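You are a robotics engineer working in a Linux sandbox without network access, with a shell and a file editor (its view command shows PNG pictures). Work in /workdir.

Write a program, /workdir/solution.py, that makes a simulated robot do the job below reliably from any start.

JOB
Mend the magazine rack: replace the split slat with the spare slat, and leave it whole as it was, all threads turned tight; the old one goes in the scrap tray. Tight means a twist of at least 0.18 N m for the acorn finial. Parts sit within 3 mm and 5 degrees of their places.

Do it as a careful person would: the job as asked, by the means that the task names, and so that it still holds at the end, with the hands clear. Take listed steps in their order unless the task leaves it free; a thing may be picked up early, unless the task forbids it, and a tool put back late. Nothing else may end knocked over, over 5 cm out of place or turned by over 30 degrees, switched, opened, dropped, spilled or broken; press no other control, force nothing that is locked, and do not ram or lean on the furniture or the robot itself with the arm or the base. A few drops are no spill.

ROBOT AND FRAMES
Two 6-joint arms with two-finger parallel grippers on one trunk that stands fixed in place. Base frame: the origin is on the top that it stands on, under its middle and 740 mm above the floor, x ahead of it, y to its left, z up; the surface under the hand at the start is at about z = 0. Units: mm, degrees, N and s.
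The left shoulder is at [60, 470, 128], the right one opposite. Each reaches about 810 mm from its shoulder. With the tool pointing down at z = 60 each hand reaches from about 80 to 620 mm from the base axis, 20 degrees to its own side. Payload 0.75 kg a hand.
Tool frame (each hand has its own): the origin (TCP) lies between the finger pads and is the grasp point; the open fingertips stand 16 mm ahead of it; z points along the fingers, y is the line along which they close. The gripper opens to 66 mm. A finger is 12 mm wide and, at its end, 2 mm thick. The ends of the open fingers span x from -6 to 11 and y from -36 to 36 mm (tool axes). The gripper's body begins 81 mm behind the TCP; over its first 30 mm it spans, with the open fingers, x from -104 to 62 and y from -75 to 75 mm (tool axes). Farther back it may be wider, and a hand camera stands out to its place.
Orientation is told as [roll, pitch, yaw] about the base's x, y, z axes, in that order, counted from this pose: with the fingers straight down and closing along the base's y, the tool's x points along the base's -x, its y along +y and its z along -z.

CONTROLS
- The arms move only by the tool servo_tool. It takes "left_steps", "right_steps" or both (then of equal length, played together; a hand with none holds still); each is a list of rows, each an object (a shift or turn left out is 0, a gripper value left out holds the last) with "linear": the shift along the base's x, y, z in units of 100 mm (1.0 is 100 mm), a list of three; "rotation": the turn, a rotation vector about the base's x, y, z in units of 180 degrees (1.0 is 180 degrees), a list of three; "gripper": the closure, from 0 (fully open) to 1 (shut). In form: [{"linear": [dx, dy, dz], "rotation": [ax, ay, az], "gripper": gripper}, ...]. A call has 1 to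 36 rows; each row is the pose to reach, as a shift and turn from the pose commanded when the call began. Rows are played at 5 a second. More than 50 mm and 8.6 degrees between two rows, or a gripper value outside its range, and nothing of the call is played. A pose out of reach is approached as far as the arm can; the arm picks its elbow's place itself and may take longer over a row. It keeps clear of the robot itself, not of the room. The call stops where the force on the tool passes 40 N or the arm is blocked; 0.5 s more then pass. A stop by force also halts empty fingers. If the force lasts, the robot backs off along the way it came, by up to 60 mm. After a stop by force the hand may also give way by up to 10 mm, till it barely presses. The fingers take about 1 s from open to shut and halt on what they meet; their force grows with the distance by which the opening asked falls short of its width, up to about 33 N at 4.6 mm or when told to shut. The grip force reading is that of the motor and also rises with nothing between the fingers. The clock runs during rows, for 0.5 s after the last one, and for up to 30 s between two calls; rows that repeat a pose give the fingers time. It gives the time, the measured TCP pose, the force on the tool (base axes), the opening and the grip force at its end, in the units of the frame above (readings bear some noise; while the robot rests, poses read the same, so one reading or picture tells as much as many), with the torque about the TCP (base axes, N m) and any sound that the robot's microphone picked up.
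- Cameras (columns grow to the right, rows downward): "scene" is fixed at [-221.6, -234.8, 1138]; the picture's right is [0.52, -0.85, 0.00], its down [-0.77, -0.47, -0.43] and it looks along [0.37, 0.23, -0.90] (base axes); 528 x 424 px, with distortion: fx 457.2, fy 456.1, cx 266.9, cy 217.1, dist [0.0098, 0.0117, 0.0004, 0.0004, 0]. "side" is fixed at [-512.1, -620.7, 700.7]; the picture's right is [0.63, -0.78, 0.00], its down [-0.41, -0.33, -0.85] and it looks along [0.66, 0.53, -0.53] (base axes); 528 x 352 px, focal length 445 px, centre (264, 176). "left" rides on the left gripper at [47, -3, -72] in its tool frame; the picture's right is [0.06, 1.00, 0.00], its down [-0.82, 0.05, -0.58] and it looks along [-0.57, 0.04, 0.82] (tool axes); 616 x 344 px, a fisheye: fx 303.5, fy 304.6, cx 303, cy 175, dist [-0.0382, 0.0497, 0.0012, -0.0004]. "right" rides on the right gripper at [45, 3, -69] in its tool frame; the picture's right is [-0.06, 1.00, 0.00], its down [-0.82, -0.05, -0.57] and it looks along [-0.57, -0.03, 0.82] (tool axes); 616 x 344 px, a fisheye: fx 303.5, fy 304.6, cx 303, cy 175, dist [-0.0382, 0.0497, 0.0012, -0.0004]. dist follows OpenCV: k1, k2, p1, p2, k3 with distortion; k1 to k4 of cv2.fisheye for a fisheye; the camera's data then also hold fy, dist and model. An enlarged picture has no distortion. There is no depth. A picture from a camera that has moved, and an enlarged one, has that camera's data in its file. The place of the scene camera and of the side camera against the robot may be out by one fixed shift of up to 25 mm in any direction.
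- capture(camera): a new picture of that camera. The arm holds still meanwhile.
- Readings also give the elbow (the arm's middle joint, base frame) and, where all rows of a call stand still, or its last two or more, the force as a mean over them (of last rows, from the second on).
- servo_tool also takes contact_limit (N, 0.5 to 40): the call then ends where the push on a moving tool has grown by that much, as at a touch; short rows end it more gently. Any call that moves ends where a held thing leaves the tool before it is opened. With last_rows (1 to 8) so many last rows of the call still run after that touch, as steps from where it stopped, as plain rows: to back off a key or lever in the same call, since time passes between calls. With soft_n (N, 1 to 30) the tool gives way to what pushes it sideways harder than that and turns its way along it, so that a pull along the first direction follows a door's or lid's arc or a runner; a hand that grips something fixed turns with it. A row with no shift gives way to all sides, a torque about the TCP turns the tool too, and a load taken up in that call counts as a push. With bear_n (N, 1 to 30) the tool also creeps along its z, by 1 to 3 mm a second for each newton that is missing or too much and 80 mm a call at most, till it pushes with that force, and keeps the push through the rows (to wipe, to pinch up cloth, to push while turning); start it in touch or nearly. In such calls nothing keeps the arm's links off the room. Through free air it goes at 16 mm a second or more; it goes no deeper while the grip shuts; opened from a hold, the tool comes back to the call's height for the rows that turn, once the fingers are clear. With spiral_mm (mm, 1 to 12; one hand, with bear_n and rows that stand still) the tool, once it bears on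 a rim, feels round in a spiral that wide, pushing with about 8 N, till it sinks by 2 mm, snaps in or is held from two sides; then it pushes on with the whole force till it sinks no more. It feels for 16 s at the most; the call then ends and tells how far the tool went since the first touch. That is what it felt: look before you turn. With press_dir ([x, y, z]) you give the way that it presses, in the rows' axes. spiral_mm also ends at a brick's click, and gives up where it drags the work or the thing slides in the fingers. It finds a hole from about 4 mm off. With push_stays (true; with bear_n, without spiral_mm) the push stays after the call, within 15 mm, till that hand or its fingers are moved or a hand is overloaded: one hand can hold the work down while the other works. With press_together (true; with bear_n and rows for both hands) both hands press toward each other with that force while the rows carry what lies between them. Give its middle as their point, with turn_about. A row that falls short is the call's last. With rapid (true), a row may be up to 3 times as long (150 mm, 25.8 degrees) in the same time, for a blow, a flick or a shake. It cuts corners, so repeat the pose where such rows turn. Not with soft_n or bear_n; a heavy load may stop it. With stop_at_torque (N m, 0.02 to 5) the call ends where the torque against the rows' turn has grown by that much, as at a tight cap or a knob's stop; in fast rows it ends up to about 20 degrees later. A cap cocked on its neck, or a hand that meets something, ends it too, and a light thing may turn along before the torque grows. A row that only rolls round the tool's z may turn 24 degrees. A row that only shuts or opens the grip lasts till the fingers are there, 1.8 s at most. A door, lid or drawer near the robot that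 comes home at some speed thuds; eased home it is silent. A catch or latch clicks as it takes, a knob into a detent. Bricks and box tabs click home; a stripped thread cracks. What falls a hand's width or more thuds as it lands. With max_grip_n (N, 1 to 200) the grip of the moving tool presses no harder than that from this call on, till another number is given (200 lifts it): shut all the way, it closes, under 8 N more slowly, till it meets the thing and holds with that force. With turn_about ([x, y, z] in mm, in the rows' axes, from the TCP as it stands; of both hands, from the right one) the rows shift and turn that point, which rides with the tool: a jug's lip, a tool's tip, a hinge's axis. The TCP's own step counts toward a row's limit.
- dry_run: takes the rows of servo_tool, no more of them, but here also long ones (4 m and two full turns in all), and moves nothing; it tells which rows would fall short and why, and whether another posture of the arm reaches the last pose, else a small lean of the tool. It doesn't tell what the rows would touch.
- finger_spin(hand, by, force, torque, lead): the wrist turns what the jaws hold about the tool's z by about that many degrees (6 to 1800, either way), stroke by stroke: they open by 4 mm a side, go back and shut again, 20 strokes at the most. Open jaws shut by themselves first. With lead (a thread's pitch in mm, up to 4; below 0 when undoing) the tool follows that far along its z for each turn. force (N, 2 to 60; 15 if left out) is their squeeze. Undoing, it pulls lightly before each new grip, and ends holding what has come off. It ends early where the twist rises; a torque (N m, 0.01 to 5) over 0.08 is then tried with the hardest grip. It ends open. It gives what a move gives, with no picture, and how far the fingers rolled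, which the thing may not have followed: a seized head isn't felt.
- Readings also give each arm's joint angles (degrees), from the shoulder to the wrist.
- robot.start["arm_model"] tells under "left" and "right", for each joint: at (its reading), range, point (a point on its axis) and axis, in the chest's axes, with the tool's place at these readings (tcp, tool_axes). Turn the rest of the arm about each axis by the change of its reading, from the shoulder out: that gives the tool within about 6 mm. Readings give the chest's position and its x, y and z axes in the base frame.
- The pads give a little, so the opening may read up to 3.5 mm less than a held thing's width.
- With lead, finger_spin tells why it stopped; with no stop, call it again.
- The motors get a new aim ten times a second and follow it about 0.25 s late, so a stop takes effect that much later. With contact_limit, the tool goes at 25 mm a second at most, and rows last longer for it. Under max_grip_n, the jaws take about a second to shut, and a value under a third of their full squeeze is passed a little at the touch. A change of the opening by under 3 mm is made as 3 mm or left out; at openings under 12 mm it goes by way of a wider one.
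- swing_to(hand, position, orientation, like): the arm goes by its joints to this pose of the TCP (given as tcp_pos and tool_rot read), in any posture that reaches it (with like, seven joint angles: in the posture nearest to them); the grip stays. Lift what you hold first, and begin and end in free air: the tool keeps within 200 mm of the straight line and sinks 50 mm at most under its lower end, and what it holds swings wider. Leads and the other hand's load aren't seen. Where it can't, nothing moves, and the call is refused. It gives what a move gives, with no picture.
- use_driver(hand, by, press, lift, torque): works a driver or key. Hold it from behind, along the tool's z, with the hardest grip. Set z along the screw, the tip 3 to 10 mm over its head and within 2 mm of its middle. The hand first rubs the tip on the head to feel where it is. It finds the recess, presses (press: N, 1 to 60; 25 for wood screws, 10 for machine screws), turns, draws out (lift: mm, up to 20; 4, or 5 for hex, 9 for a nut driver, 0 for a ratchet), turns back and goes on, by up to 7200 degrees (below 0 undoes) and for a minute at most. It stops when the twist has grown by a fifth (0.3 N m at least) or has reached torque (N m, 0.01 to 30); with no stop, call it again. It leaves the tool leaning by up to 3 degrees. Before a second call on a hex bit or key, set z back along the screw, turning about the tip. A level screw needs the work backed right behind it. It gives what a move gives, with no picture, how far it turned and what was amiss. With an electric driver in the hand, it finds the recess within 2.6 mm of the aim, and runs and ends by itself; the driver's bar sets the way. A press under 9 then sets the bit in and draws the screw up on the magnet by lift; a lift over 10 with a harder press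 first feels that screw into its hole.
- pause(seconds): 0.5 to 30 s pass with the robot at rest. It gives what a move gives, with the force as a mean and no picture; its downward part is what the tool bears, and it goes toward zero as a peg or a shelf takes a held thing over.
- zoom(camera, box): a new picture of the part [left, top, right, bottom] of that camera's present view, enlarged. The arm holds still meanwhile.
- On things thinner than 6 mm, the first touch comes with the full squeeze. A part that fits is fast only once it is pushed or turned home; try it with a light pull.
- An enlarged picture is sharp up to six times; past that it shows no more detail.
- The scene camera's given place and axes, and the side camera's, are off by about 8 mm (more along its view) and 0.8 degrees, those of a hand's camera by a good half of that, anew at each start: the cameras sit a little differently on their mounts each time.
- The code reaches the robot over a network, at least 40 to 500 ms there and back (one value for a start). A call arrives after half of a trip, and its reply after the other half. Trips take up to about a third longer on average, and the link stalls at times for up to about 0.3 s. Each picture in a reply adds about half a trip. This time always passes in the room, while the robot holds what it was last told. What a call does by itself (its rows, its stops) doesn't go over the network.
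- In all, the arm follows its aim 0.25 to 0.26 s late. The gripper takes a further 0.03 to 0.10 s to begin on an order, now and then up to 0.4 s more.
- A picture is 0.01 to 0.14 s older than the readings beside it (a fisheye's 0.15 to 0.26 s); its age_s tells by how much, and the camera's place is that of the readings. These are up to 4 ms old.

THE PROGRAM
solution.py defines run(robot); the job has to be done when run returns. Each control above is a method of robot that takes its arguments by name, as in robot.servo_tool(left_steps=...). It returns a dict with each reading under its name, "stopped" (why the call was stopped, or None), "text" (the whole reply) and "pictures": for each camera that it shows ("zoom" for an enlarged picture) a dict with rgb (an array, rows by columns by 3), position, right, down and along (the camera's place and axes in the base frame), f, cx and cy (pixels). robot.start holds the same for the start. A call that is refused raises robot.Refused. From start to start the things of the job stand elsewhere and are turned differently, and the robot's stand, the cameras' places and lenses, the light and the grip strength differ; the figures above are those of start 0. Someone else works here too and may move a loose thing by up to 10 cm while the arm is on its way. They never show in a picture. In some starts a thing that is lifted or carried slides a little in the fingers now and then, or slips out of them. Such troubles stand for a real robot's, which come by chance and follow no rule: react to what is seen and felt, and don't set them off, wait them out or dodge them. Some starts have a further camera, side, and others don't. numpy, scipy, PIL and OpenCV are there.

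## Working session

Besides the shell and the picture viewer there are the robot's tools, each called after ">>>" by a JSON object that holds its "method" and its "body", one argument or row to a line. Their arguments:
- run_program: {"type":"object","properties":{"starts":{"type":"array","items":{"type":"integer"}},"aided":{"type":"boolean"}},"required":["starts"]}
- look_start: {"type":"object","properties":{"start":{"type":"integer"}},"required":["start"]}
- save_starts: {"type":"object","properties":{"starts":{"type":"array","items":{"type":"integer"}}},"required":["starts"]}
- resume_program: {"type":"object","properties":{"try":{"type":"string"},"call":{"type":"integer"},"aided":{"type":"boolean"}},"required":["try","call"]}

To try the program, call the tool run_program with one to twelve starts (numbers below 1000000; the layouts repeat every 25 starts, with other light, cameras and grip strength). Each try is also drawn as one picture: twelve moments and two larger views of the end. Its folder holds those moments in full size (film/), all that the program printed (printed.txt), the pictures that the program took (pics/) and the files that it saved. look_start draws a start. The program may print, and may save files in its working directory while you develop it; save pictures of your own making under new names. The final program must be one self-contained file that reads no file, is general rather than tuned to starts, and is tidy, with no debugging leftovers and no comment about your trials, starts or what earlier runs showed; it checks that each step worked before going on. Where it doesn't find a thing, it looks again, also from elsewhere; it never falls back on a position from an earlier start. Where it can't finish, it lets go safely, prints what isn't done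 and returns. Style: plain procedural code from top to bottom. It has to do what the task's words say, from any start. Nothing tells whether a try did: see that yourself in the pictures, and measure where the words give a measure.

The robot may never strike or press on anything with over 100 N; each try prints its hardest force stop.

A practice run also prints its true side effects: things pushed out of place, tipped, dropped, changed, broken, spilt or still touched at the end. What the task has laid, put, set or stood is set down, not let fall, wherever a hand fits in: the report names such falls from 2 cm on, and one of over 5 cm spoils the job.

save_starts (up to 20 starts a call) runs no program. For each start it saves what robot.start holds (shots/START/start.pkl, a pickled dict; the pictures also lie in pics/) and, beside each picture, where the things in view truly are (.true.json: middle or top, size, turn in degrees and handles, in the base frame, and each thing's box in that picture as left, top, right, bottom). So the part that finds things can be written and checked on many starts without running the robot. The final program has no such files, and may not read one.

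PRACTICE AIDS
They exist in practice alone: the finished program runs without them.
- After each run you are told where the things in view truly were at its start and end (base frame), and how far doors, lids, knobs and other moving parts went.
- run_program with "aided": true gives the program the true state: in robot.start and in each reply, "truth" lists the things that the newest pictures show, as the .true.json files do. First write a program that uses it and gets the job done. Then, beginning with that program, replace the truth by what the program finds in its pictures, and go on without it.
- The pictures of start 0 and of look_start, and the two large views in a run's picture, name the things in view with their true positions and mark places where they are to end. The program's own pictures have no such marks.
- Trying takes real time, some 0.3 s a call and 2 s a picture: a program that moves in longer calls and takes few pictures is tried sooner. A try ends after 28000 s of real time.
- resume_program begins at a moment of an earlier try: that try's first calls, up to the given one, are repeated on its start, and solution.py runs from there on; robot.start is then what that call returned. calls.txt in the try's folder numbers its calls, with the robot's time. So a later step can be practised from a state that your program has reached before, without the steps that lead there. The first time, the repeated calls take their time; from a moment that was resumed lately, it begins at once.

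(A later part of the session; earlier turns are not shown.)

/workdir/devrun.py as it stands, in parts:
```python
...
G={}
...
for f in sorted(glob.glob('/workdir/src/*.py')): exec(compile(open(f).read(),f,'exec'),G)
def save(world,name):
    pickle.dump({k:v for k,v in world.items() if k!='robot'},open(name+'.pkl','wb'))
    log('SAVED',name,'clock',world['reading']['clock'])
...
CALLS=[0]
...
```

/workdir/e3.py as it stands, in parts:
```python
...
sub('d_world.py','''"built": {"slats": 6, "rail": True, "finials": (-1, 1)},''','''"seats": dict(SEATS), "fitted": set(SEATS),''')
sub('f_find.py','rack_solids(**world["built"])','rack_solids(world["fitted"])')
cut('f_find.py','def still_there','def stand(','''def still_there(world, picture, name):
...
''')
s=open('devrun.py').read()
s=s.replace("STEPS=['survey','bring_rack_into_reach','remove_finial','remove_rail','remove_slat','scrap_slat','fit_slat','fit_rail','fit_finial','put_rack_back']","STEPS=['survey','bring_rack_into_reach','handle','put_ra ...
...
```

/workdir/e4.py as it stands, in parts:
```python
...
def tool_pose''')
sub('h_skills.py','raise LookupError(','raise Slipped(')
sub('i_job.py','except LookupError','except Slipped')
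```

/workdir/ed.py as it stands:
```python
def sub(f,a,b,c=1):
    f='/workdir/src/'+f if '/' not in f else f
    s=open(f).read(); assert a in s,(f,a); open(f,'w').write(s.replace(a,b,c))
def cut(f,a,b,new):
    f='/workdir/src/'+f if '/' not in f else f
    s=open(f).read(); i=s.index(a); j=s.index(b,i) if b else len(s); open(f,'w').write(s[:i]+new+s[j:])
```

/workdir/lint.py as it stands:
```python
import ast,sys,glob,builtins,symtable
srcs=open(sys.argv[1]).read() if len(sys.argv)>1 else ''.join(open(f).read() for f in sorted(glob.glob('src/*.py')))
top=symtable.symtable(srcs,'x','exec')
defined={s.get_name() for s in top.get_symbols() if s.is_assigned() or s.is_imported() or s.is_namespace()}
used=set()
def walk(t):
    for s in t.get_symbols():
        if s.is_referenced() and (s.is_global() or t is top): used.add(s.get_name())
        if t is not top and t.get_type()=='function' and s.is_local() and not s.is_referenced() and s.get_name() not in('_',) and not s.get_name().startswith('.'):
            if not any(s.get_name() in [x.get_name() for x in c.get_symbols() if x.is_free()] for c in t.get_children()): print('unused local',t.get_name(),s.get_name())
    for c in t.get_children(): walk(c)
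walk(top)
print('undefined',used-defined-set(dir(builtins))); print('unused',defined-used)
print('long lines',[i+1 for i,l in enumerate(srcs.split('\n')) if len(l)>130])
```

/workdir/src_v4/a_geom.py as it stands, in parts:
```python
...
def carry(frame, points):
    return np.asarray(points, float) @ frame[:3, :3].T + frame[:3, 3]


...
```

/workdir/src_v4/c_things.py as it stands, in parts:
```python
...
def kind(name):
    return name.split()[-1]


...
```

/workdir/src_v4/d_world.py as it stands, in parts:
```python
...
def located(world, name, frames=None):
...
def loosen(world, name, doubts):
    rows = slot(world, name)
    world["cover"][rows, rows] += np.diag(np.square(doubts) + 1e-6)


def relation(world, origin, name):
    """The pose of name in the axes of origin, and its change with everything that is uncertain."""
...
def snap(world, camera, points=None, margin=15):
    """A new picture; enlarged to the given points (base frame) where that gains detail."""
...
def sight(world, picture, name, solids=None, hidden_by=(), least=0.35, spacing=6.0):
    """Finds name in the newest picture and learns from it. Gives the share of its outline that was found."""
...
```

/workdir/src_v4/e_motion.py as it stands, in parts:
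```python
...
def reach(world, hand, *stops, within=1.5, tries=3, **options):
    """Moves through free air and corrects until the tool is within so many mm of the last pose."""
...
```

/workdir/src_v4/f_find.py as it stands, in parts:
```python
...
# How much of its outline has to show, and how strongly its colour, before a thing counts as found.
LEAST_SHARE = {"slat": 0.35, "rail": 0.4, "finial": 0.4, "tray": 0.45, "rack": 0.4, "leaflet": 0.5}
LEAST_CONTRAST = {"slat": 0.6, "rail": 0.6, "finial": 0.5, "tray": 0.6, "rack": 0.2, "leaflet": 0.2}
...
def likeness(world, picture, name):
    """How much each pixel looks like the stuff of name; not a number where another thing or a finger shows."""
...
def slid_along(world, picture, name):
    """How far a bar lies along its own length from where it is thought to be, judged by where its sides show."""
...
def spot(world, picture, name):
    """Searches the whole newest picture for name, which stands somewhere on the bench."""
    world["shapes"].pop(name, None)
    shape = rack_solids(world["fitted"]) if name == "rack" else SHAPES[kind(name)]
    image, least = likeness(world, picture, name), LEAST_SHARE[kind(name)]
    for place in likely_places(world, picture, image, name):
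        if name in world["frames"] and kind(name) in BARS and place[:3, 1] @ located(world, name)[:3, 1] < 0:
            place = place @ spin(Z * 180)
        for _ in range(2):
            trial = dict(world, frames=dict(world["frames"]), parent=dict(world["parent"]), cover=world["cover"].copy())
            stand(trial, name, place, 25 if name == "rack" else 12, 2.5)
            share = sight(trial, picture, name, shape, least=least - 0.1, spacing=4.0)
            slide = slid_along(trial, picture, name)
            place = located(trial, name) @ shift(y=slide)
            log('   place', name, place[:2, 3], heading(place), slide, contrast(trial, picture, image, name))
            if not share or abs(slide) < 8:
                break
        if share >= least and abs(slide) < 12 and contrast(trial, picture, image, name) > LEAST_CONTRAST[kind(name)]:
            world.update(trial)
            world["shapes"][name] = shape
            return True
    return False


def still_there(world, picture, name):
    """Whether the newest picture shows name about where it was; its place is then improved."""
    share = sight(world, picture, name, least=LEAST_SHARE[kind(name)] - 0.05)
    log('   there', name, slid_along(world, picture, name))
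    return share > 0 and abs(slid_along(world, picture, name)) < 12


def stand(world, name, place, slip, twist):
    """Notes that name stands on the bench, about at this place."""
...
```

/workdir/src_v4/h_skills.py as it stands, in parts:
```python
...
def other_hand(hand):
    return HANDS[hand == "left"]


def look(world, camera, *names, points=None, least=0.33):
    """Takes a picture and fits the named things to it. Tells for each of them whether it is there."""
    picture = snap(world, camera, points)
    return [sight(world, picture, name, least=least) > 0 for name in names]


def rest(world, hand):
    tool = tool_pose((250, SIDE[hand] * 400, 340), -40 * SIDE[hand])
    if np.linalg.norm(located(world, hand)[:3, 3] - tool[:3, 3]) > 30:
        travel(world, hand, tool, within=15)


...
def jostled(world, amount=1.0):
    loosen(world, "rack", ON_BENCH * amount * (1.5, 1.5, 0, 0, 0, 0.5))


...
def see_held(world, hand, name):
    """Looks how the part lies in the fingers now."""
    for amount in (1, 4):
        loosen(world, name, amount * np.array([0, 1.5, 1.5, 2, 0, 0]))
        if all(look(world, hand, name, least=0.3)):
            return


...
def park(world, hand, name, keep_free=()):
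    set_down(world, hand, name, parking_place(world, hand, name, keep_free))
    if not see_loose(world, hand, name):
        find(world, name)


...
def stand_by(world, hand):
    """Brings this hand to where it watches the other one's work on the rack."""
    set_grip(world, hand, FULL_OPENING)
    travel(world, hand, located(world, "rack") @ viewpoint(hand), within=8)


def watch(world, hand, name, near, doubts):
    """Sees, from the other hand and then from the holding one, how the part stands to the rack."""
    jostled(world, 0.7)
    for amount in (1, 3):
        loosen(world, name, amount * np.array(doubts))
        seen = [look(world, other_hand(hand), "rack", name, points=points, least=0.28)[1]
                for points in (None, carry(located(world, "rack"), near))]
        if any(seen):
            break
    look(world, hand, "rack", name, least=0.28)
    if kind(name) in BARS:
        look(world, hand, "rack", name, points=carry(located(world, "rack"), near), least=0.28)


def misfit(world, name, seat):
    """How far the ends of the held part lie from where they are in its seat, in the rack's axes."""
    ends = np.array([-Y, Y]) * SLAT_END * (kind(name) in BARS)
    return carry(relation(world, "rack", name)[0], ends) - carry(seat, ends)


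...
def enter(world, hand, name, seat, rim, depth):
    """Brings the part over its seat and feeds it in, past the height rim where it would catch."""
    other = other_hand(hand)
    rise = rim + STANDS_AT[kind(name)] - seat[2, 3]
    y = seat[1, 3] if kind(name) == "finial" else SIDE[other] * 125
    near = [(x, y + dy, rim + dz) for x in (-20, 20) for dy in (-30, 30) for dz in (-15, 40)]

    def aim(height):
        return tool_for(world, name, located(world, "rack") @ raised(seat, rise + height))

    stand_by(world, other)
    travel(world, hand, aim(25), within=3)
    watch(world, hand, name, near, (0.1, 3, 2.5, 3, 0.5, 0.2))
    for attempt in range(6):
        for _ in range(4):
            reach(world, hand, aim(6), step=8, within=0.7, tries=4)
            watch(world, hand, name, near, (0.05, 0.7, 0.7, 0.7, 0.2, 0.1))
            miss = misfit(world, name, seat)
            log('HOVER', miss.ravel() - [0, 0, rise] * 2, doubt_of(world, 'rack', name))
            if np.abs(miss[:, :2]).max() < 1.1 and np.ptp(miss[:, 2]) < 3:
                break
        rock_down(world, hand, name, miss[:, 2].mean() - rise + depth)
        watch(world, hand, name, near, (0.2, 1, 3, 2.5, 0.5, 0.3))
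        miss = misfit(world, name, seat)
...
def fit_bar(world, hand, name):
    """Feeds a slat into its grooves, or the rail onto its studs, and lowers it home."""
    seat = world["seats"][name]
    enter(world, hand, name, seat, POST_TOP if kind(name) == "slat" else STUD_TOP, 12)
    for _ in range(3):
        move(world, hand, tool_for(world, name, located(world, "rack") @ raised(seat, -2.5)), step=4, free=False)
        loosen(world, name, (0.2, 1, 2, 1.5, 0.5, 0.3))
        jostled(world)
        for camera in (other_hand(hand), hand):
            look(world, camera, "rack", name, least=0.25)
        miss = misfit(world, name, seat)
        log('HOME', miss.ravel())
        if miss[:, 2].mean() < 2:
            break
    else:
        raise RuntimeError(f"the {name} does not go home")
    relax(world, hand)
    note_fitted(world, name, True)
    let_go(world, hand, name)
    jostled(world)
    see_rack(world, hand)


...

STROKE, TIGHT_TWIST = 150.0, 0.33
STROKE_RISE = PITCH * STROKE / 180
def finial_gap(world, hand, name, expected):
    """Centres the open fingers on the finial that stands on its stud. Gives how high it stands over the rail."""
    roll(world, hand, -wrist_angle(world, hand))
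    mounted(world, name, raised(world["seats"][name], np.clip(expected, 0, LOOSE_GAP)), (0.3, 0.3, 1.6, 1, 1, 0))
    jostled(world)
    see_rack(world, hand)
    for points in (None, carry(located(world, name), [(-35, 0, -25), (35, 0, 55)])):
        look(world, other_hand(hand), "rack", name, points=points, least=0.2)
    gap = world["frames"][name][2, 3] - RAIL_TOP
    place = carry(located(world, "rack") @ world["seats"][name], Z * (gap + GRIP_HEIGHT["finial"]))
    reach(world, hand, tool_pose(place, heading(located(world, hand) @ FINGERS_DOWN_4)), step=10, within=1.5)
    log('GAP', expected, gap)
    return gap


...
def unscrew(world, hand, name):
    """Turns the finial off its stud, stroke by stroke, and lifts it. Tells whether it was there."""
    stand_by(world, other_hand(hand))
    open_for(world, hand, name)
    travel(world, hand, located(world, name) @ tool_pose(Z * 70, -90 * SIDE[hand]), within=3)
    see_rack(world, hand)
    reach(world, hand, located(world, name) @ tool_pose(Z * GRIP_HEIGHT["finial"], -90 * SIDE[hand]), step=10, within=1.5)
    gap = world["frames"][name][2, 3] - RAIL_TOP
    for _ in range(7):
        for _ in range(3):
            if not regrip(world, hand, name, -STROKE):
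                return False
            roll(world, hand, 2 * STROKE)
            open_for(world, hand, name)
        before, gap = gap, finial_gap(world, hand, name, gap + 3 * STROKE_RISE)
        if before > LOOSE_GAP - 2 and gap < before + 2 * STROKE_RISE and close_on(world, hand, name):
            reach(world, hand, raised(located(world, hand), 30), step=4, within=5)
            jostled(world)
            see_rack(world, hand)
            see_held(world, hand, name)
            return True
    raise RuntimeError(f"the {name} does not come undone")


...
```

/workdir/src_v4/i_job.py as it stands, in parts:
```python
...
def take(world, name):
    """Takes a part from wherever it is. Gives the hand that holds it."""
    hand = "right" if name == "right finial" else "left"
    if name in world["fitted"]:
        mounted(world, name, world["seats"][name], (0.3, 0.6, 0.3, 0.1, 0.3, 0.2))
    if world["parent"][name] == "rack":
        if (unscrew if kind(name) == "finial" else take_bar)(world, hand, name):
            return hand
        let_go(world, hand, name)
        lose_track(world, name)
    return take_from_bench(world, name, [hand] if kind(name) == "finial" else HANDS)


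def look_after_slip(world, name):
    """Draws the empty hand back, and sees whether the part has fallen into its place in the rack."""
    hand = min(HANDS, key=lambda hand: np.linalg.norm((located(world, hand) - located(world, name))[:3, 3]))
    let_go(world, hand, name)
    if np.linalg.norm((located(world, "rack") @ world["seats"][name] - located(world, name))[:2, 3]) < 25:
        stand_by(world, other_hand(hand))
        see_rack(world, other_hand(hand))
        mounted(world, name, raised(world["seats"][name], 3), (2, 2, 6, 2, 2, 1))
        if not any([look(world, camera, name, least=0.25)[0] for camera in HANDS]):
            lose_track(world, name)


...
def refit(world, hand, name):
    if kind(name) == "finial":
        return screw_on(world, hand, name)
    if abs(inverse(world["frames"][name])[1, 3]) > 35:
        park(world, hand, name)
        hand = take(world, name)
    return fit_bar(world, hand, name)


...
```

View /workdir/v/a.png

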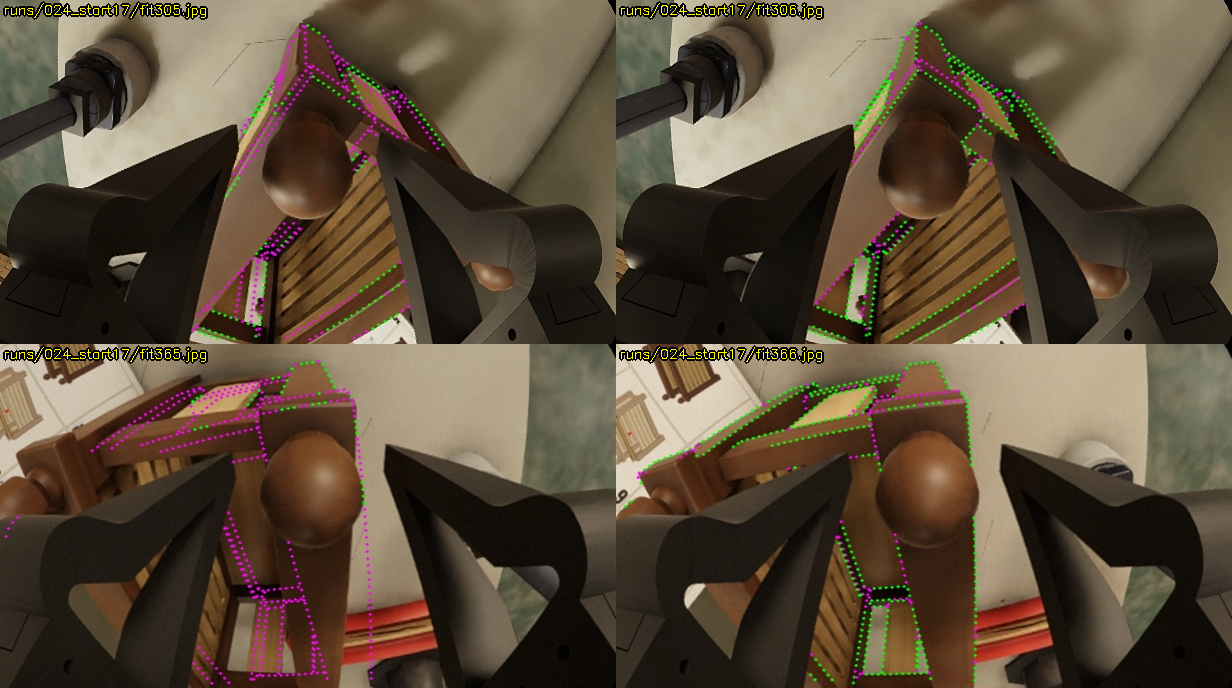

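```bash
cd /workdir && cat > e5.py <<'E'
from ed import *
cut('h_skills.py','def watch(','def misfit','''def watch(world, hand, name, rim, doubts):
    """Sees, from the other hand and then from the holding one, how the part stands to the rack."""
    viewer, bar = other_hand(hand), kind(name) in BARS
    y = SIDE[viewer] * 120 if bar else world["seats"][name][1, 3]
    heights = (rim - 20, relation(world, "rack", name)[0][2, 3] + (25 if bar else 45))
    near = carry(located(world, "rack"), [(x, y + dy, z) for x in (-20, 20) for dy in (-30, 30) for z in heights])
    jostled(world, 0.7)
    for amount in (1, 4, 10):
        loosen(world, name, np.minimum(amount * np.array(doubts), (2, 25, 12, 10, 3, 2)))
        look(world, viewer, "rack", name)
        if look(world, viewer, "rack", name, points=near)[1]:
            break
    look(world, hand, "rack", name)
    if bar:
        look(world, hand, "rack", name, points=near)


''')
cut('h_skills.py','def look(','def rest','''def look(world, camera, *names, points=None):
    """Takes a picture and fits the named things to it. Tells for each of them whether it is there."""
    picture = snap(world, camera, points)
    return [sight(world, picture, name, least=LEAST_SHARE[kind(name)]) > 0 for name in names]


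''')
sub('f_find.py','LEAST_SHARE = {"slat": 0.35, "rail": 0.4, "finial": 0.4, "tray": 0.45, "rack": 0.4, "leaflet": 0.5}','LEAST_SHARE = {"slat": 0.35, "rail": 0.35, "finial": 0.2, "tray": 0.42, "rack": 0.38, "leaflet": 0.5}')
sub('f_find.py','''    image, least = likeness(world, picture, name), LEAST_SHARE[kind(name)]
''','''    image, least = likeness(world, picture, name), max(LEAST_SHARE[kind(name)], 0.35)
''')
sub('f_find.py','least=LEAST_SHARE[kind(name)] - 0.05)','least=0.35)')
sub('f_find.py','abs(slid_along(world, picture, name)) < 12\n\n\ndef stand','abs(slid_along(world, picture, name)) < 24\n\n\ndef stand')
s=open('src/h_skills.py').read()
import re
s=s.replace(', least=0.3))','))').replace(', least=0.25)',')').replace(', least=0.2)',')')
open('src/h_skills.py','w').write(s)
sub('i_job.py',', least=0.25)',')')
cut('h_skills.py','''    other = other_hand(hand)
    rise =''','''    def aim''','''    rise = rim + STANDS_AT[kind(name)] - seat[2, 3]

''')
s=open('src/h_skills.py').read()
s=s.replace('name, near, (','name, rim, (').replace('stand_by(world, other)','stand_by(world, other_hand(hand))')
s=s.replace('''aim(25), within=3)
    watch(world, hand, name, rim, (0.1, 3, 2.5, 3, 0.5, 0.2))
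    for attempt in range(6):''','''aim(STUD_TOP + 18 - rim), within=3)
    watch(world, hand, name, rim, (0.1, 5, 2.5, 3, 0.5, 0.2))
    for _ in range(6):''')
s=s.replace('''            reach(world, hand, aim(6), step=8, within=0.7, tries=4)''','''            height = relation(world, "rack", name)[0][2, 3] - seat[2, 3] - rise
            reach(world, hand, aim(max(height, 6)), aim(6), step=8, within=0.7, tries=4)''')
s=s.replace('TIGHT_TWIST = 150.0, 0.33','TIGHT_TWIST = 150.0, 0.35')
open('src/h_skills.py','w').write(s)
sub('i_job.py','''    if name in world["fitted"]:
''','''    if world["parent"].get(name) in HANDS:
        park(world, world["parent"][name], name)
    if name in world["fitted"]:
''')
sub('i_job.py','''            look_after_slip(world, name)
    raise RuntimeError(f"the {name} keeps slipping out of the fingers")''','''            look_after_slip(world, name)
        except RuntimeError as trouble:
            print(f"{trouble}: trying again")
    raise RuntimeError(f"the {name} could not be brought to its place")''')
sub('i_job.py','''        park(world, hand, name)
        hand = take(world, name)''','''        hand = take(world, name)''')
s=open('devrun.py').read()
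s=s.replace("def save(world,name):","""_fit=G['fit']
def fit(picture,solids,guess,freedom,others=(),spacing=6.0):
    r=_fit(picture,solids,guess,freedom,others,spacing)
    if os.path.exists('/workdir/DUMP'):
        with open('fits.pkl','ab') as o: pickle.dump((N[0]+1,CALLS[0],{k:v for k,v in picture.items() if k not in('rgb','colours')},solids,guess,freedom,others,spacing,r['pose'],r['share']),o)
    return r
G['fit']=fit
def save(world,name):""")
open('devrun.py','w').write(s)
E
python3 e5.py; python3 lint.py | grep -v "unused local"; grep -n "least=" src/[hi]*.py; touch DUMP; df -h /workdir | tail -1; du -sh runs
```

```text
undefined {'log', 'MOVED', 'TRACE'}
unused {'mend', 'side', 'least_squares', 'new_world', 'freedom_about'}
long lines [355, 379, 806]
src/h_skills.py:17:    return [sight(world, picture, name, least=LEAST_SHARE[kind(name)]) > 0 for name in names]
src/h_skills.py:50:                sight(world, picture, landmark, least=0.45)
/dev/vda        252G  3.8G   78G   5% /
2.2G	runs
```

>>> {"method": "run_program", "body": {
  "starts": [0,1,2,3,4,5,6,7],
  "aided": true
}}

```text
start 0: the program ran to its end; ended at 1322 s after 765 calls; force stops 0; side effects: none; picture: runs/025_start0/film.png
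truly, at the start (base frame, mm): ash slat middle [78.0, -50.0, 56.0], turned -90.0 degrees; ash slat middle [78.0, -50.0, 81.0], turned -90.0 degrees; spare slat middle [106.0, -298.0, 12.0], turned -3.0 degrees; ash slat middle [78.0, -50.0, 131.0], turned -90.0 degrees; ash slat middle [78.0, -50.0, 156.0], turned -90.0 degrees; ash slat middle [78.0, -50.0, 181.0], turned -90.0 degrees; top rail middle [78.0, -50.0, 204.0], turned -90.0 degrees; acorn finial middle [78.0, 86.0, 231.0], turned -90.0 degrees; acorn finial middle [78.0, -186.0, 231.0], turned -90.0 degrees; split slat middle [78.0, -50.0, 106.0], turned -90.0 degrees; scrap top [130.0, 260.0, 4.0], turned -90.0 degrees; leaflet middle [432.0, -390.0, 133.0], turned -105.0 degrees; magazine rack middle [141.0, -50.0, 125.0], turned -90.0 degrees; carpenter pencil middle [539.0, 457.0, 4.0], turned -84.0 degrees; scrap tray middle [130.0, 260.0, 18.0], turned -90.0 degrees
truly, at the end (base frame, mm): ash slat middle [77.0, -50.0, 56.0], turned -90.0 degrees; ash slat middle [77.0, -50.0, 81.0], turned -90.0 degrees; spare slat middle [78.0, -50.0, 106.0], turned -90.0 degrees; ash slat middle [77.0, -50.0, 131.0], turned -90.0 degrees; ash slat middle [78.0, -50.0, 156.0], turned -90.0 degrees; ash slat middle [78.0, -50.0, 181.0], turned -90.0 degrees; top rail middle [78.0, -51.0, 204.0], turned -90.0 degrees; acorn finial middle [78.0, 86.0, 231.0], turned -153.0 degrees; acorn finial middle [77.0, -186.0, 231.0], turned 45.0 degrees; split slat middle [131.0, 258.0, 16.0], turned 179.0 degrees; scrap top [130.0, 260.0, 4.0], turned -90.0 degrees; leaflet middle [432.0, -390.0, 133.0], turned -105.0 degrees; scrap tray middle [130.0, 260.0, 18.0], turned -90.0 degrees; magazine rack middle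 [140.0, -50.0, 125.0], turned -90.0 degrees
DONE clock 1321.6

start 1: the program ran to its end; ended at 1190 s after 784 calls; force stops 0; side effects: none; picture: runs/025_start1/film.png
truly, at the start (base frame, mm): ash slat middle [78.0, -50.0, 56.0], turned -90.0 degrees; ash slat middle [78.0, -50.0, 81.0], turned -90.0 degrees; spare slat middle [122.0, -318.0, 12.0], turned -22.0 degrees; ash slat middle [78.0, -50.0, 131.0], turned -90.0 degrees; ash slat middle [78.0, -50.0, 156.0], turned -90.0 degrees; ash slat middle [78.0, -50.0, 181.0], turned -90.0 degrees; top rail middle [78.0, -50.0, 204.0], turned -90.0 degrees; acorn finial middle [78.0, 86.0, 231.0], turned -90.0 degrees; acorn finial middle [78.0, -186.0, 231.0], turned -90.0 degrees; split slat middle [78.0, -50.0, 106.0], turned -90.0 degrees; scrap top [130.0, 260.0, 4.0], turned -90.0 degrees; leaflet middle [445.0, -363.0, 133.0], turned -84.0 degrees; magazine rack middle [141.0, -50.0, 125.0], turned -90.0 degrees; carpenter pencil middle [539.0, 457.0, 4.0], turned -84.0 degrees; scrap tray middle [130.0, 260.0, 18.0], turned -90.0 degrees
truly, at the end (base frame, mm): ash slat middle [77.0, -51.0, 56.0], turned -90.0 degrees; ash slat middle [77.0, -51.0, 81.0], turned -90.0 degrees; spare slat middle [77.0, -50.0, 106.0], turned -90.0 degrees; ash slat middle [77.0, -51.0, 131.0], turned -90.0 degrees; ash slat middle [77.0, -51.0, 156.0], turned 90.0 degrees; ash slat middle [77.0, -51.0, 181.0], turned -90.0 degrees; top rail middle [77.0, -51.0, 204.0], turned -90.0 degrees; acorn finial middle [77.0, 85.0, 231.0], turned -108.0 degrees; acorn finial middle [78.0, -187.0, 231.0], turned 19.0 degrees; split slat middle [127.0, 260.0, 16.0], turned 179.0 degrees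; scrap top [130.0, 260.0, 4.0], turned -90.0 degrees; leaflet middle [445.0, -363.0, 133.0], turned -84.0 degrees; scrap tray middle [130.0, 260.0, 18.0], turned -90.0 degrees; magazine rack middle [140.0, -51.0, 125.0], turned -90.0 degrees
DONE clock 1189.8

start 2: the program ran to its end; ended at 700 s after 367 calls; force stops 0; side effects: wr frame was pushed out of place; picture: runs/025_start2/film.png
truly, at the start (base frame, mm): ash slat middle [78.0, -50.0, 56.0], turned -90.0 degrees; ash slat middle [78.0, -50.0, 81.0], turned -90.0 degrees; spare slat middle [140.0, -295.0, 12.0], turned 5.0 degrees; ash slat middle [78.0, -50.0, 131.0], turned -90.0 degrees; ash slat middle [78.0, -50.0, 156.0], turned -90.0 degrees; ash slat middle [78.0, -50.0, 181.0], turned -90.0 degrees; top rail middle [78.0, -50.0, 204.0], turned -90.0 degrees; acorn finial middle [78.0, 86.0, 231.0], turned -90.0 degrees; acorn finial middle [78.0, -186.0, 231.0], turned -90.0 degrees; split slat middle [78.0, -50.0, 106.0], turned -90.0 degrees; scrap top [130.0, 260.0, 4.0], turned -90.0 degrees; leaflet middle [469.0, -336.0, 133.0], turned -91.0 degrees; magazine rack middle [141.0, -50.0, 125.0], turned -90.0 degrees; carpenter pencil middle [539.0, 457.0, 4.0], turned -84.0 degrees; scrap tray middle [130.0, 260.0, 18.0], turned -90.0 degrees
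truly, at the end (base frame, mm): ash slat middle [196.0, -15.0, 56.0], turned -88.0 degrees; ash slat middle [196.0, -15.0, 81.0], turned -88.0 degrees; spare slat middle [140.0, -295.0, 12.0], turned 5.0 degrees; ash slat middle [196.0, -15.0, 131.0], turned -88.0 degrees; ash slat middle [196.0, -15.0, 156.0], turned -88.0 degrees; ash slat middle [196.0, -15.0, 181.0], turned -88.0 degrees; top rail middle [196.0, -15.0, 204.0], turned -88.0 degrees; acorn finial middle [192.0, 121.0, 233.0], turned 87.0 degrees; acorn finial middle [301.0, -347.0, 19.0], turned 107.0 degrees; split slat middle [196.0, -15.0, 106.0], turned -88.0 degrees; scrap top [130.0, 260.0, 4.0], turned -90.0 degrees; magazine rack middle [259.0, -13.0, 125.0], turned -88.0 degrees; leaflet middle [469.0, -336.0, 133.0], turned -91.0 degrees; scrap tray middle [130.0, 260.0, 18.0], turned -90.0 degrees; carpenter pencil middle [539.0, 457.0, 4.0], turned -84.0 degrees
the left finial was not found: trying again
the left finial was not found: trying again
the left finial was not found: trying again
the left finial was not found: trying again
the left finial was not found: trying again
FAILED step 4 call 367 RuntimeError('the left finial could not be brought to its place')

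start 3: the program ran to its end; ended at 1181 s after 758 calls; force stops 0; side effects: none; picture: runs/025_start3/film.png
truly, at the start (base frame, mm): ash slat middle [78.0, -50.0, 56.0], turned -90.0 degrees; ash slat middle [78.0, -50.0, 81.0], turned -90.0 degrees; spare slat middle [122.0, -317.0, 12.0], turned -175.0 degrees; ash slat middle [78.0, -50.0, 131.0], turned -90.0 degrees; ash slat middle [78.0, -50.0, 156.0], turned -90.0 degrees; ash slat middle [78.0, -50.0, 181.0], turned -90.0 degrees; top rail middle [78.0, -50.0, 204.0], turned -90.0 degrees; acorn finial middle [78.0, 86.0, 231.0], turned -90.0 degrees; acorn finial middle [78.0, -186.0, 231.0], turned -90.0 degrees; split slat middle [78.0, -50.0, 106.0], turned -90.0 degrees; scrap top [130.0, 260.0, 4.0], turned -90.0 degrees; leaflet middle [458.0, -313.0, 133.0], turned -94.0 degrees; magazine rack middle [141.0, -50.0, 125.0], turned -90.0 degrees; carpenter pencil middle [539.0, 457.0, 4.0], turned -84.0 degrees; scrap tray middle [130.0, 260.0, 18.0], turned -90.0 degrees
truly, at the end (base frame, mm): ash slat middle [78.0, -49.0, 56.0], turned -90.0 degrees; ash slat middle [78.0, -49.0, 81.0], turned -90.0 degrees; spare slat middle [79.0, -49.0, 106.0], turned 90.0 degrees; ash slat middle [79.0, -49.0, 131.0], turned -90.0 degrees; ash slat middle [79.0, -49.0, 156.0], turned -90.0 degrees; ash slat middle [79.0, -49.0, 181.0], turned -90.0 degrees; top rail middle [79.0, -50.0, 204.0], turned -90.0 degrees; acorn finial middle [78.0, 87.0, 231.0], turned -110.0 degrees; acorn finial middle [78.0, -185.0, 231.0], turned 50.0 degrees; split slat middle [127.0, 262.0, 16.0], turned 180.0 degrees; scrap top [130.0, 260.0, 4.0], turned -90.0 degrees; leaflet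 middle [458.0, -313.0, 133.0], turned -94.0 degrees; scrap tray middle [130.0, 260.0, 18.0], turned -90.0 degrees; magazine rack middle [141.0, -49.0, 125.0], turned -90.0 degrees
DONE clock 1180.7

start 4: the program ran to its end; ended at 1209 s after 794 calls; force stops 0; side effects: none; picture: runs/025_start4/film.png
truly, at the start (base frame, mm): ash slat middle [78.0, -100.0, 56.0], turned -90.0 degrees; ash slat middle [78.0, -100.0, 81.0], turned -90.0 degrees; spare slat middle [75.0, -330.0, 12.0], turned -169.0 degrees; ash slat middle [78.0, -100.0, 131.0], turned -90.0 degrees; ash slat middle [78.0, -100.0, 156.0], turned -90.0 degrees; ash slat middle [78.0, -100.0, 181.0], turned -90.0 degrees; top rail middle [78.0, -100.0, 204.0], turned -90.0 degrees; acorn finial middle [78.0, 36.0, 231.0], turned -90.0 degrees; acorn finial middle [78.0, -236.0, 231.0], turned -90.0 degrees; split slat middle [78.0, -100.0, 106.0], turned -90.0 degrees; scrap top [130.0, 210.0, 4.0], turned -90.0 degrees; leaflet middle [475.0, -359.0, 133.0], turned -93.0 degrees; magazine rack middle [141.0, -100.0, 125.0], turned -90.0 degrees; carpenter pencil middle [539.0, 407.0, 4.0], turned -84.0 degrees
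truly, at the end (base frame, mm): ash slat middle [78.0, -100.0, 56.0], turned -90.0 degrees; ash slat middle [78.0, -100.0, 81.0], turned -90.0 degrees; spare slat middle [78.0, -100.0, 106.0], turned 90.0 degrees; ash slat middle [78.0, -101.0, 131.0], turned -90.0 degrees; ash slat middle [78.0, -101.0, 156.0], turned -90.0 degrees; ash slat middle [78.0, -101.0, 181.0], turned -90.0 degrees; top rail middle [78.0, -101.0, 204.0], turned -90.0 degrees; acorn finial middle [79.0, 36.0, 231.0], turned -113.0 degrees; acorn finial middle [77.0, -236.0, 231.0], turned 60.0 degrees; split slat middle [126.0, 224.0, 16.0], turned -180.0 degrees; scrap top [130.0, 210.0, 4.0], turned -90.0 degrees; leaflet middle [475.0, -359.0, 133.0], turned -93.0 degrees; magazine rack middle [141.0, -101.0, 125.0], turned -90.0 degrees; scrap tray middle [130.0, 210.0, 18.0], turned -90.0 degrees; carpenter pencil middle [539.0, 407.0, 4.0], turned -84.0 degrees
DONE clock 1209.2

start 5: the program ran to its end; ended at 1290 s after 754 calls; force stops 0; side effects: none; picture: runs/025_start5/film.png
truly, at the start (base frame, mm): ash slat middle [128.0, -100.0, 56.0], turned -90.0 degrees; ash slat middle [128.0, -100.0, 81.0], turned -90.0 degrees; spare slat middle [261.0, -442.0, 12.0], turned 71.0 degrees; ash slat middle [128.0, -100.0, 131.0], turned -90.0 degrees; ash slat middle [128.0, -100.0, 156.0], turned -90.0 degrees; ash slat middle [128.0, -100.0, 181.0], turned -90.0 degrees; top rail middle [128.0, -100.0, 204.0], turned -90.0 degrees; acorn finial middle [128.0, 36.0, 231.0], turned -90.0 degrees; acorn finial middle [128.0, -236.0, 231.0], turned -90.0 degrees; split slat middle [128.0, -100.0, 106.0], turned -90.0 degrees; scrap top [180.0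, 210.0, 4.0], turned -90.0 degrees; leaflet middle [484.0, -344.0, 133.0], turned -82.0 degrees; magazine rack middle [191.0, -100.0, 125.0], turned -90.0 degrees
truly, at the end (base frame, mm): ash slat middle [126.0, -103.0, 56.0], turned -90.0 degrees; ash slat middle [126.0, -103.0, 81.0], turned -90.0 degrees; spare slat middle [126.0, -103.0, 106.0], turned 90.0 degrees; ash slat middle [126.0, -103.0, 131.0], turned -90.0 degrees; ash slat middle [126.0, -103.0, 156.0], turned -90.0 degrees; ash slat middle [126.0, -103.0, 181.0], turned -90.0 degrees; top rail middle [126.0, -104.0, 204.0], turned -90.0 degrees; acorn finial middle [126.0, 33.0, 231.0], turned -142.0 degrees; acorn finial middle [126.0, -239.0, 231.0], turned 14.0 degrees; split slat middle [180.0, 220.0, 16.0], turned 180.0 degrees; scrap top [180.0, 210.0, 4.0], turned -90.0 degrees; leaflet middle [484.0, -344.0, 133.0], turned -82.0 degrees; magazine rack middle [189.0, -103.0, 125.0], turned -90.0 degrees; scrap tray middle [180.0, 210.0, 18.0], turned -90.0 degrees
the top rail slipped out of the fingers: taking it again
DONE clock 1290.2

start 6: the program ran to its end; ended at 1409 s after 754 calls; force stops 0; side effects: none; picture: runs/025_start6/film.png
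truly, at the start (base frame, mm): ash slat middle [78.0, -50.0, 56.0], turned -90.0 degrees; ash slat middle [78.0, -50.0, 81.0], turned -90.0 degrees; spare slat middle [82.0, -309.0, 12.0], turned -167.0 degrees; ash slat middle [78.0, -50.0, 131.0], turned -90.0 degrees; ash slat middle [78.0, -50.0, 156.0], turned -90.0 degrees; ash slat middle [78.0, -50.0, 181.0], turned -90.0 degrees; top rail middle [78.0, -50.0, 204.0], turned -90.0 degrees; acorn finial middle [78.0, 86.0, 231.0], turned -90.0 degrees; acorn finial middle [78.0, -186.0, 231.0], turned -90.0 degrees; split slat middle [78.0, -50.0, 106.0], turned -90.0 degrees; scrap top [130.0, 260.0, 4.0], turned -90.0 degrees; leaflet middle [459.0, -442.0, 133.0], turned -84.0 degrees; carpenter pencil middle [539.0, 457.0, 4.0], turned -84.0 degrees; magazine rack middle [141.0, -50.0, 125.0], turned -90.0 degrees; scrap tray middle [130.0, 260.0, 18.0], turned -90.0 degrees
truly, at the end (base frame, mm): ash slat middle [76.0, -49.0, 56.0], turned -90.0 degrees; ash slat middle [76.0, -49.0, 81.0], turned -90.0 degrees; spare slat middle [76.0, -49.0, 106.0], turned -90.0 degrees; ash slat middle [76.0, -49.0, 131.0], turned -90.0 degrees; ash slat middle [76.0, -49.0, 156.0], turned -90.0 degrees; ash slat middle [76.0, -49.0, 181.0], turned -90.0 degrees; top rail middle [76.0, -49.0, 204.0], turned -90.0 degrees; acorn finial middle [76.0, 87.0, 231.0], turned -135.0 degrees; acorn finial middle [76.0, -185.0, 231.0], turned 177.0 degrees; split slat middle [127.0, 260.0, 16.0], turned 179.0 degrees; scrap top [130.0, 260.0, 4.0], turned -90.0 degrees; leaflet middle [459.0, -442.0, 133.0], turned -84.0 degrees; scrap tray middle [130.0, 260.0, 18.0], turned -90.0 degrees; magazine rack middle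 [139.0, -49.0, 125.0], turned -90.0 degrees
DONE clock 1409.1

start 7: the program ran to its end; ended at 1134 s after 722 calls; force stops 0; side effects: none; picture: runs/025_start7/film.png
truly, at the start (base frame, mm): ash slat middle [128.0, -50.0, 56.0], turned -90.0 degrees; ash slat middle [128.0, -50.0, 81.0], turned -90.0 degrees; spare slat middle [192.0, -315.0, 12.0], turned 172.0 degrees; ash slat middle [128.0, -50.0, 131.0], turned -90.0 degrees; ash slat middle [128.0, -50.0, 156.0], turned -90.0 degrees; ash slat middle [128.0, -50.0, 181.0], turned -90.0 degrees; top rail middle [128.0, -50.0, 204.0], turned -90.0 degrees; acorn finial middle [128.0, 86.0, 231.0], turned -90.0 degrees; acorn finial middle [128.0, -186.0, 231.0], turned -90.0 degrees; split slat middle [128.0, -50.0, 106.0], turned -90.0 degrees; scrap top [180.0, 260.0, 4.0], turned -90.0 degrees; leaflet middle [496.0, -335.0, 133.0], turned -79.0 degrees; magazine rack middle [191.0, -50.0, 125.0], turned -90.0 degrees; scrap tray middle [180.0, 260.0, 18.0], turned -90.0 degrees; carpenter pencil middle [589.0, 457.0, 4.0], turned -84.0 degrees
truly, at the end (base frame, mm): ash slat middle [127.0, -52.0, 56.0], turned -90.0 degrees; ash slat middle [127.0, -52.0, 81.0], turned -90.0 degrees; spare slat middle [128.0, -52.0, 106.0], turned 90.0 degrees; ash slat middle [128.0, -53.0, 131.0], turned -90.0 degrees; ash slat middle [128.0, -53.0, 156.0], turned -90.0 degrees; ash slat middle [128.0, -53.0, 181.0], turned -90.0 degrees; top rail middle [128.0, -53.0, 204.0], turned -90.0 degrees; acorn finial middle [127.0, 84.0, 231.0], turned -109.0 degrees; acorn finial middle [128.0, -188.0, 231.0], turned 111.0 degrees; split slat middle [177.0, 260.0, 16.0],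 turned 179.0 degrees; scrap top [180.0, 260.0, 4.0], turned -90.0 degrees; leaflet middle [496.0, -335.0, 133.0], turned -79.0 degrees; scrap tray middle [180.0, 260.0, 18.0], turned -90.0 degrees; magazine rack middle [190.0, -52.0, 125.0], turned -90.0 degrees
DONE clock 1134.1
```

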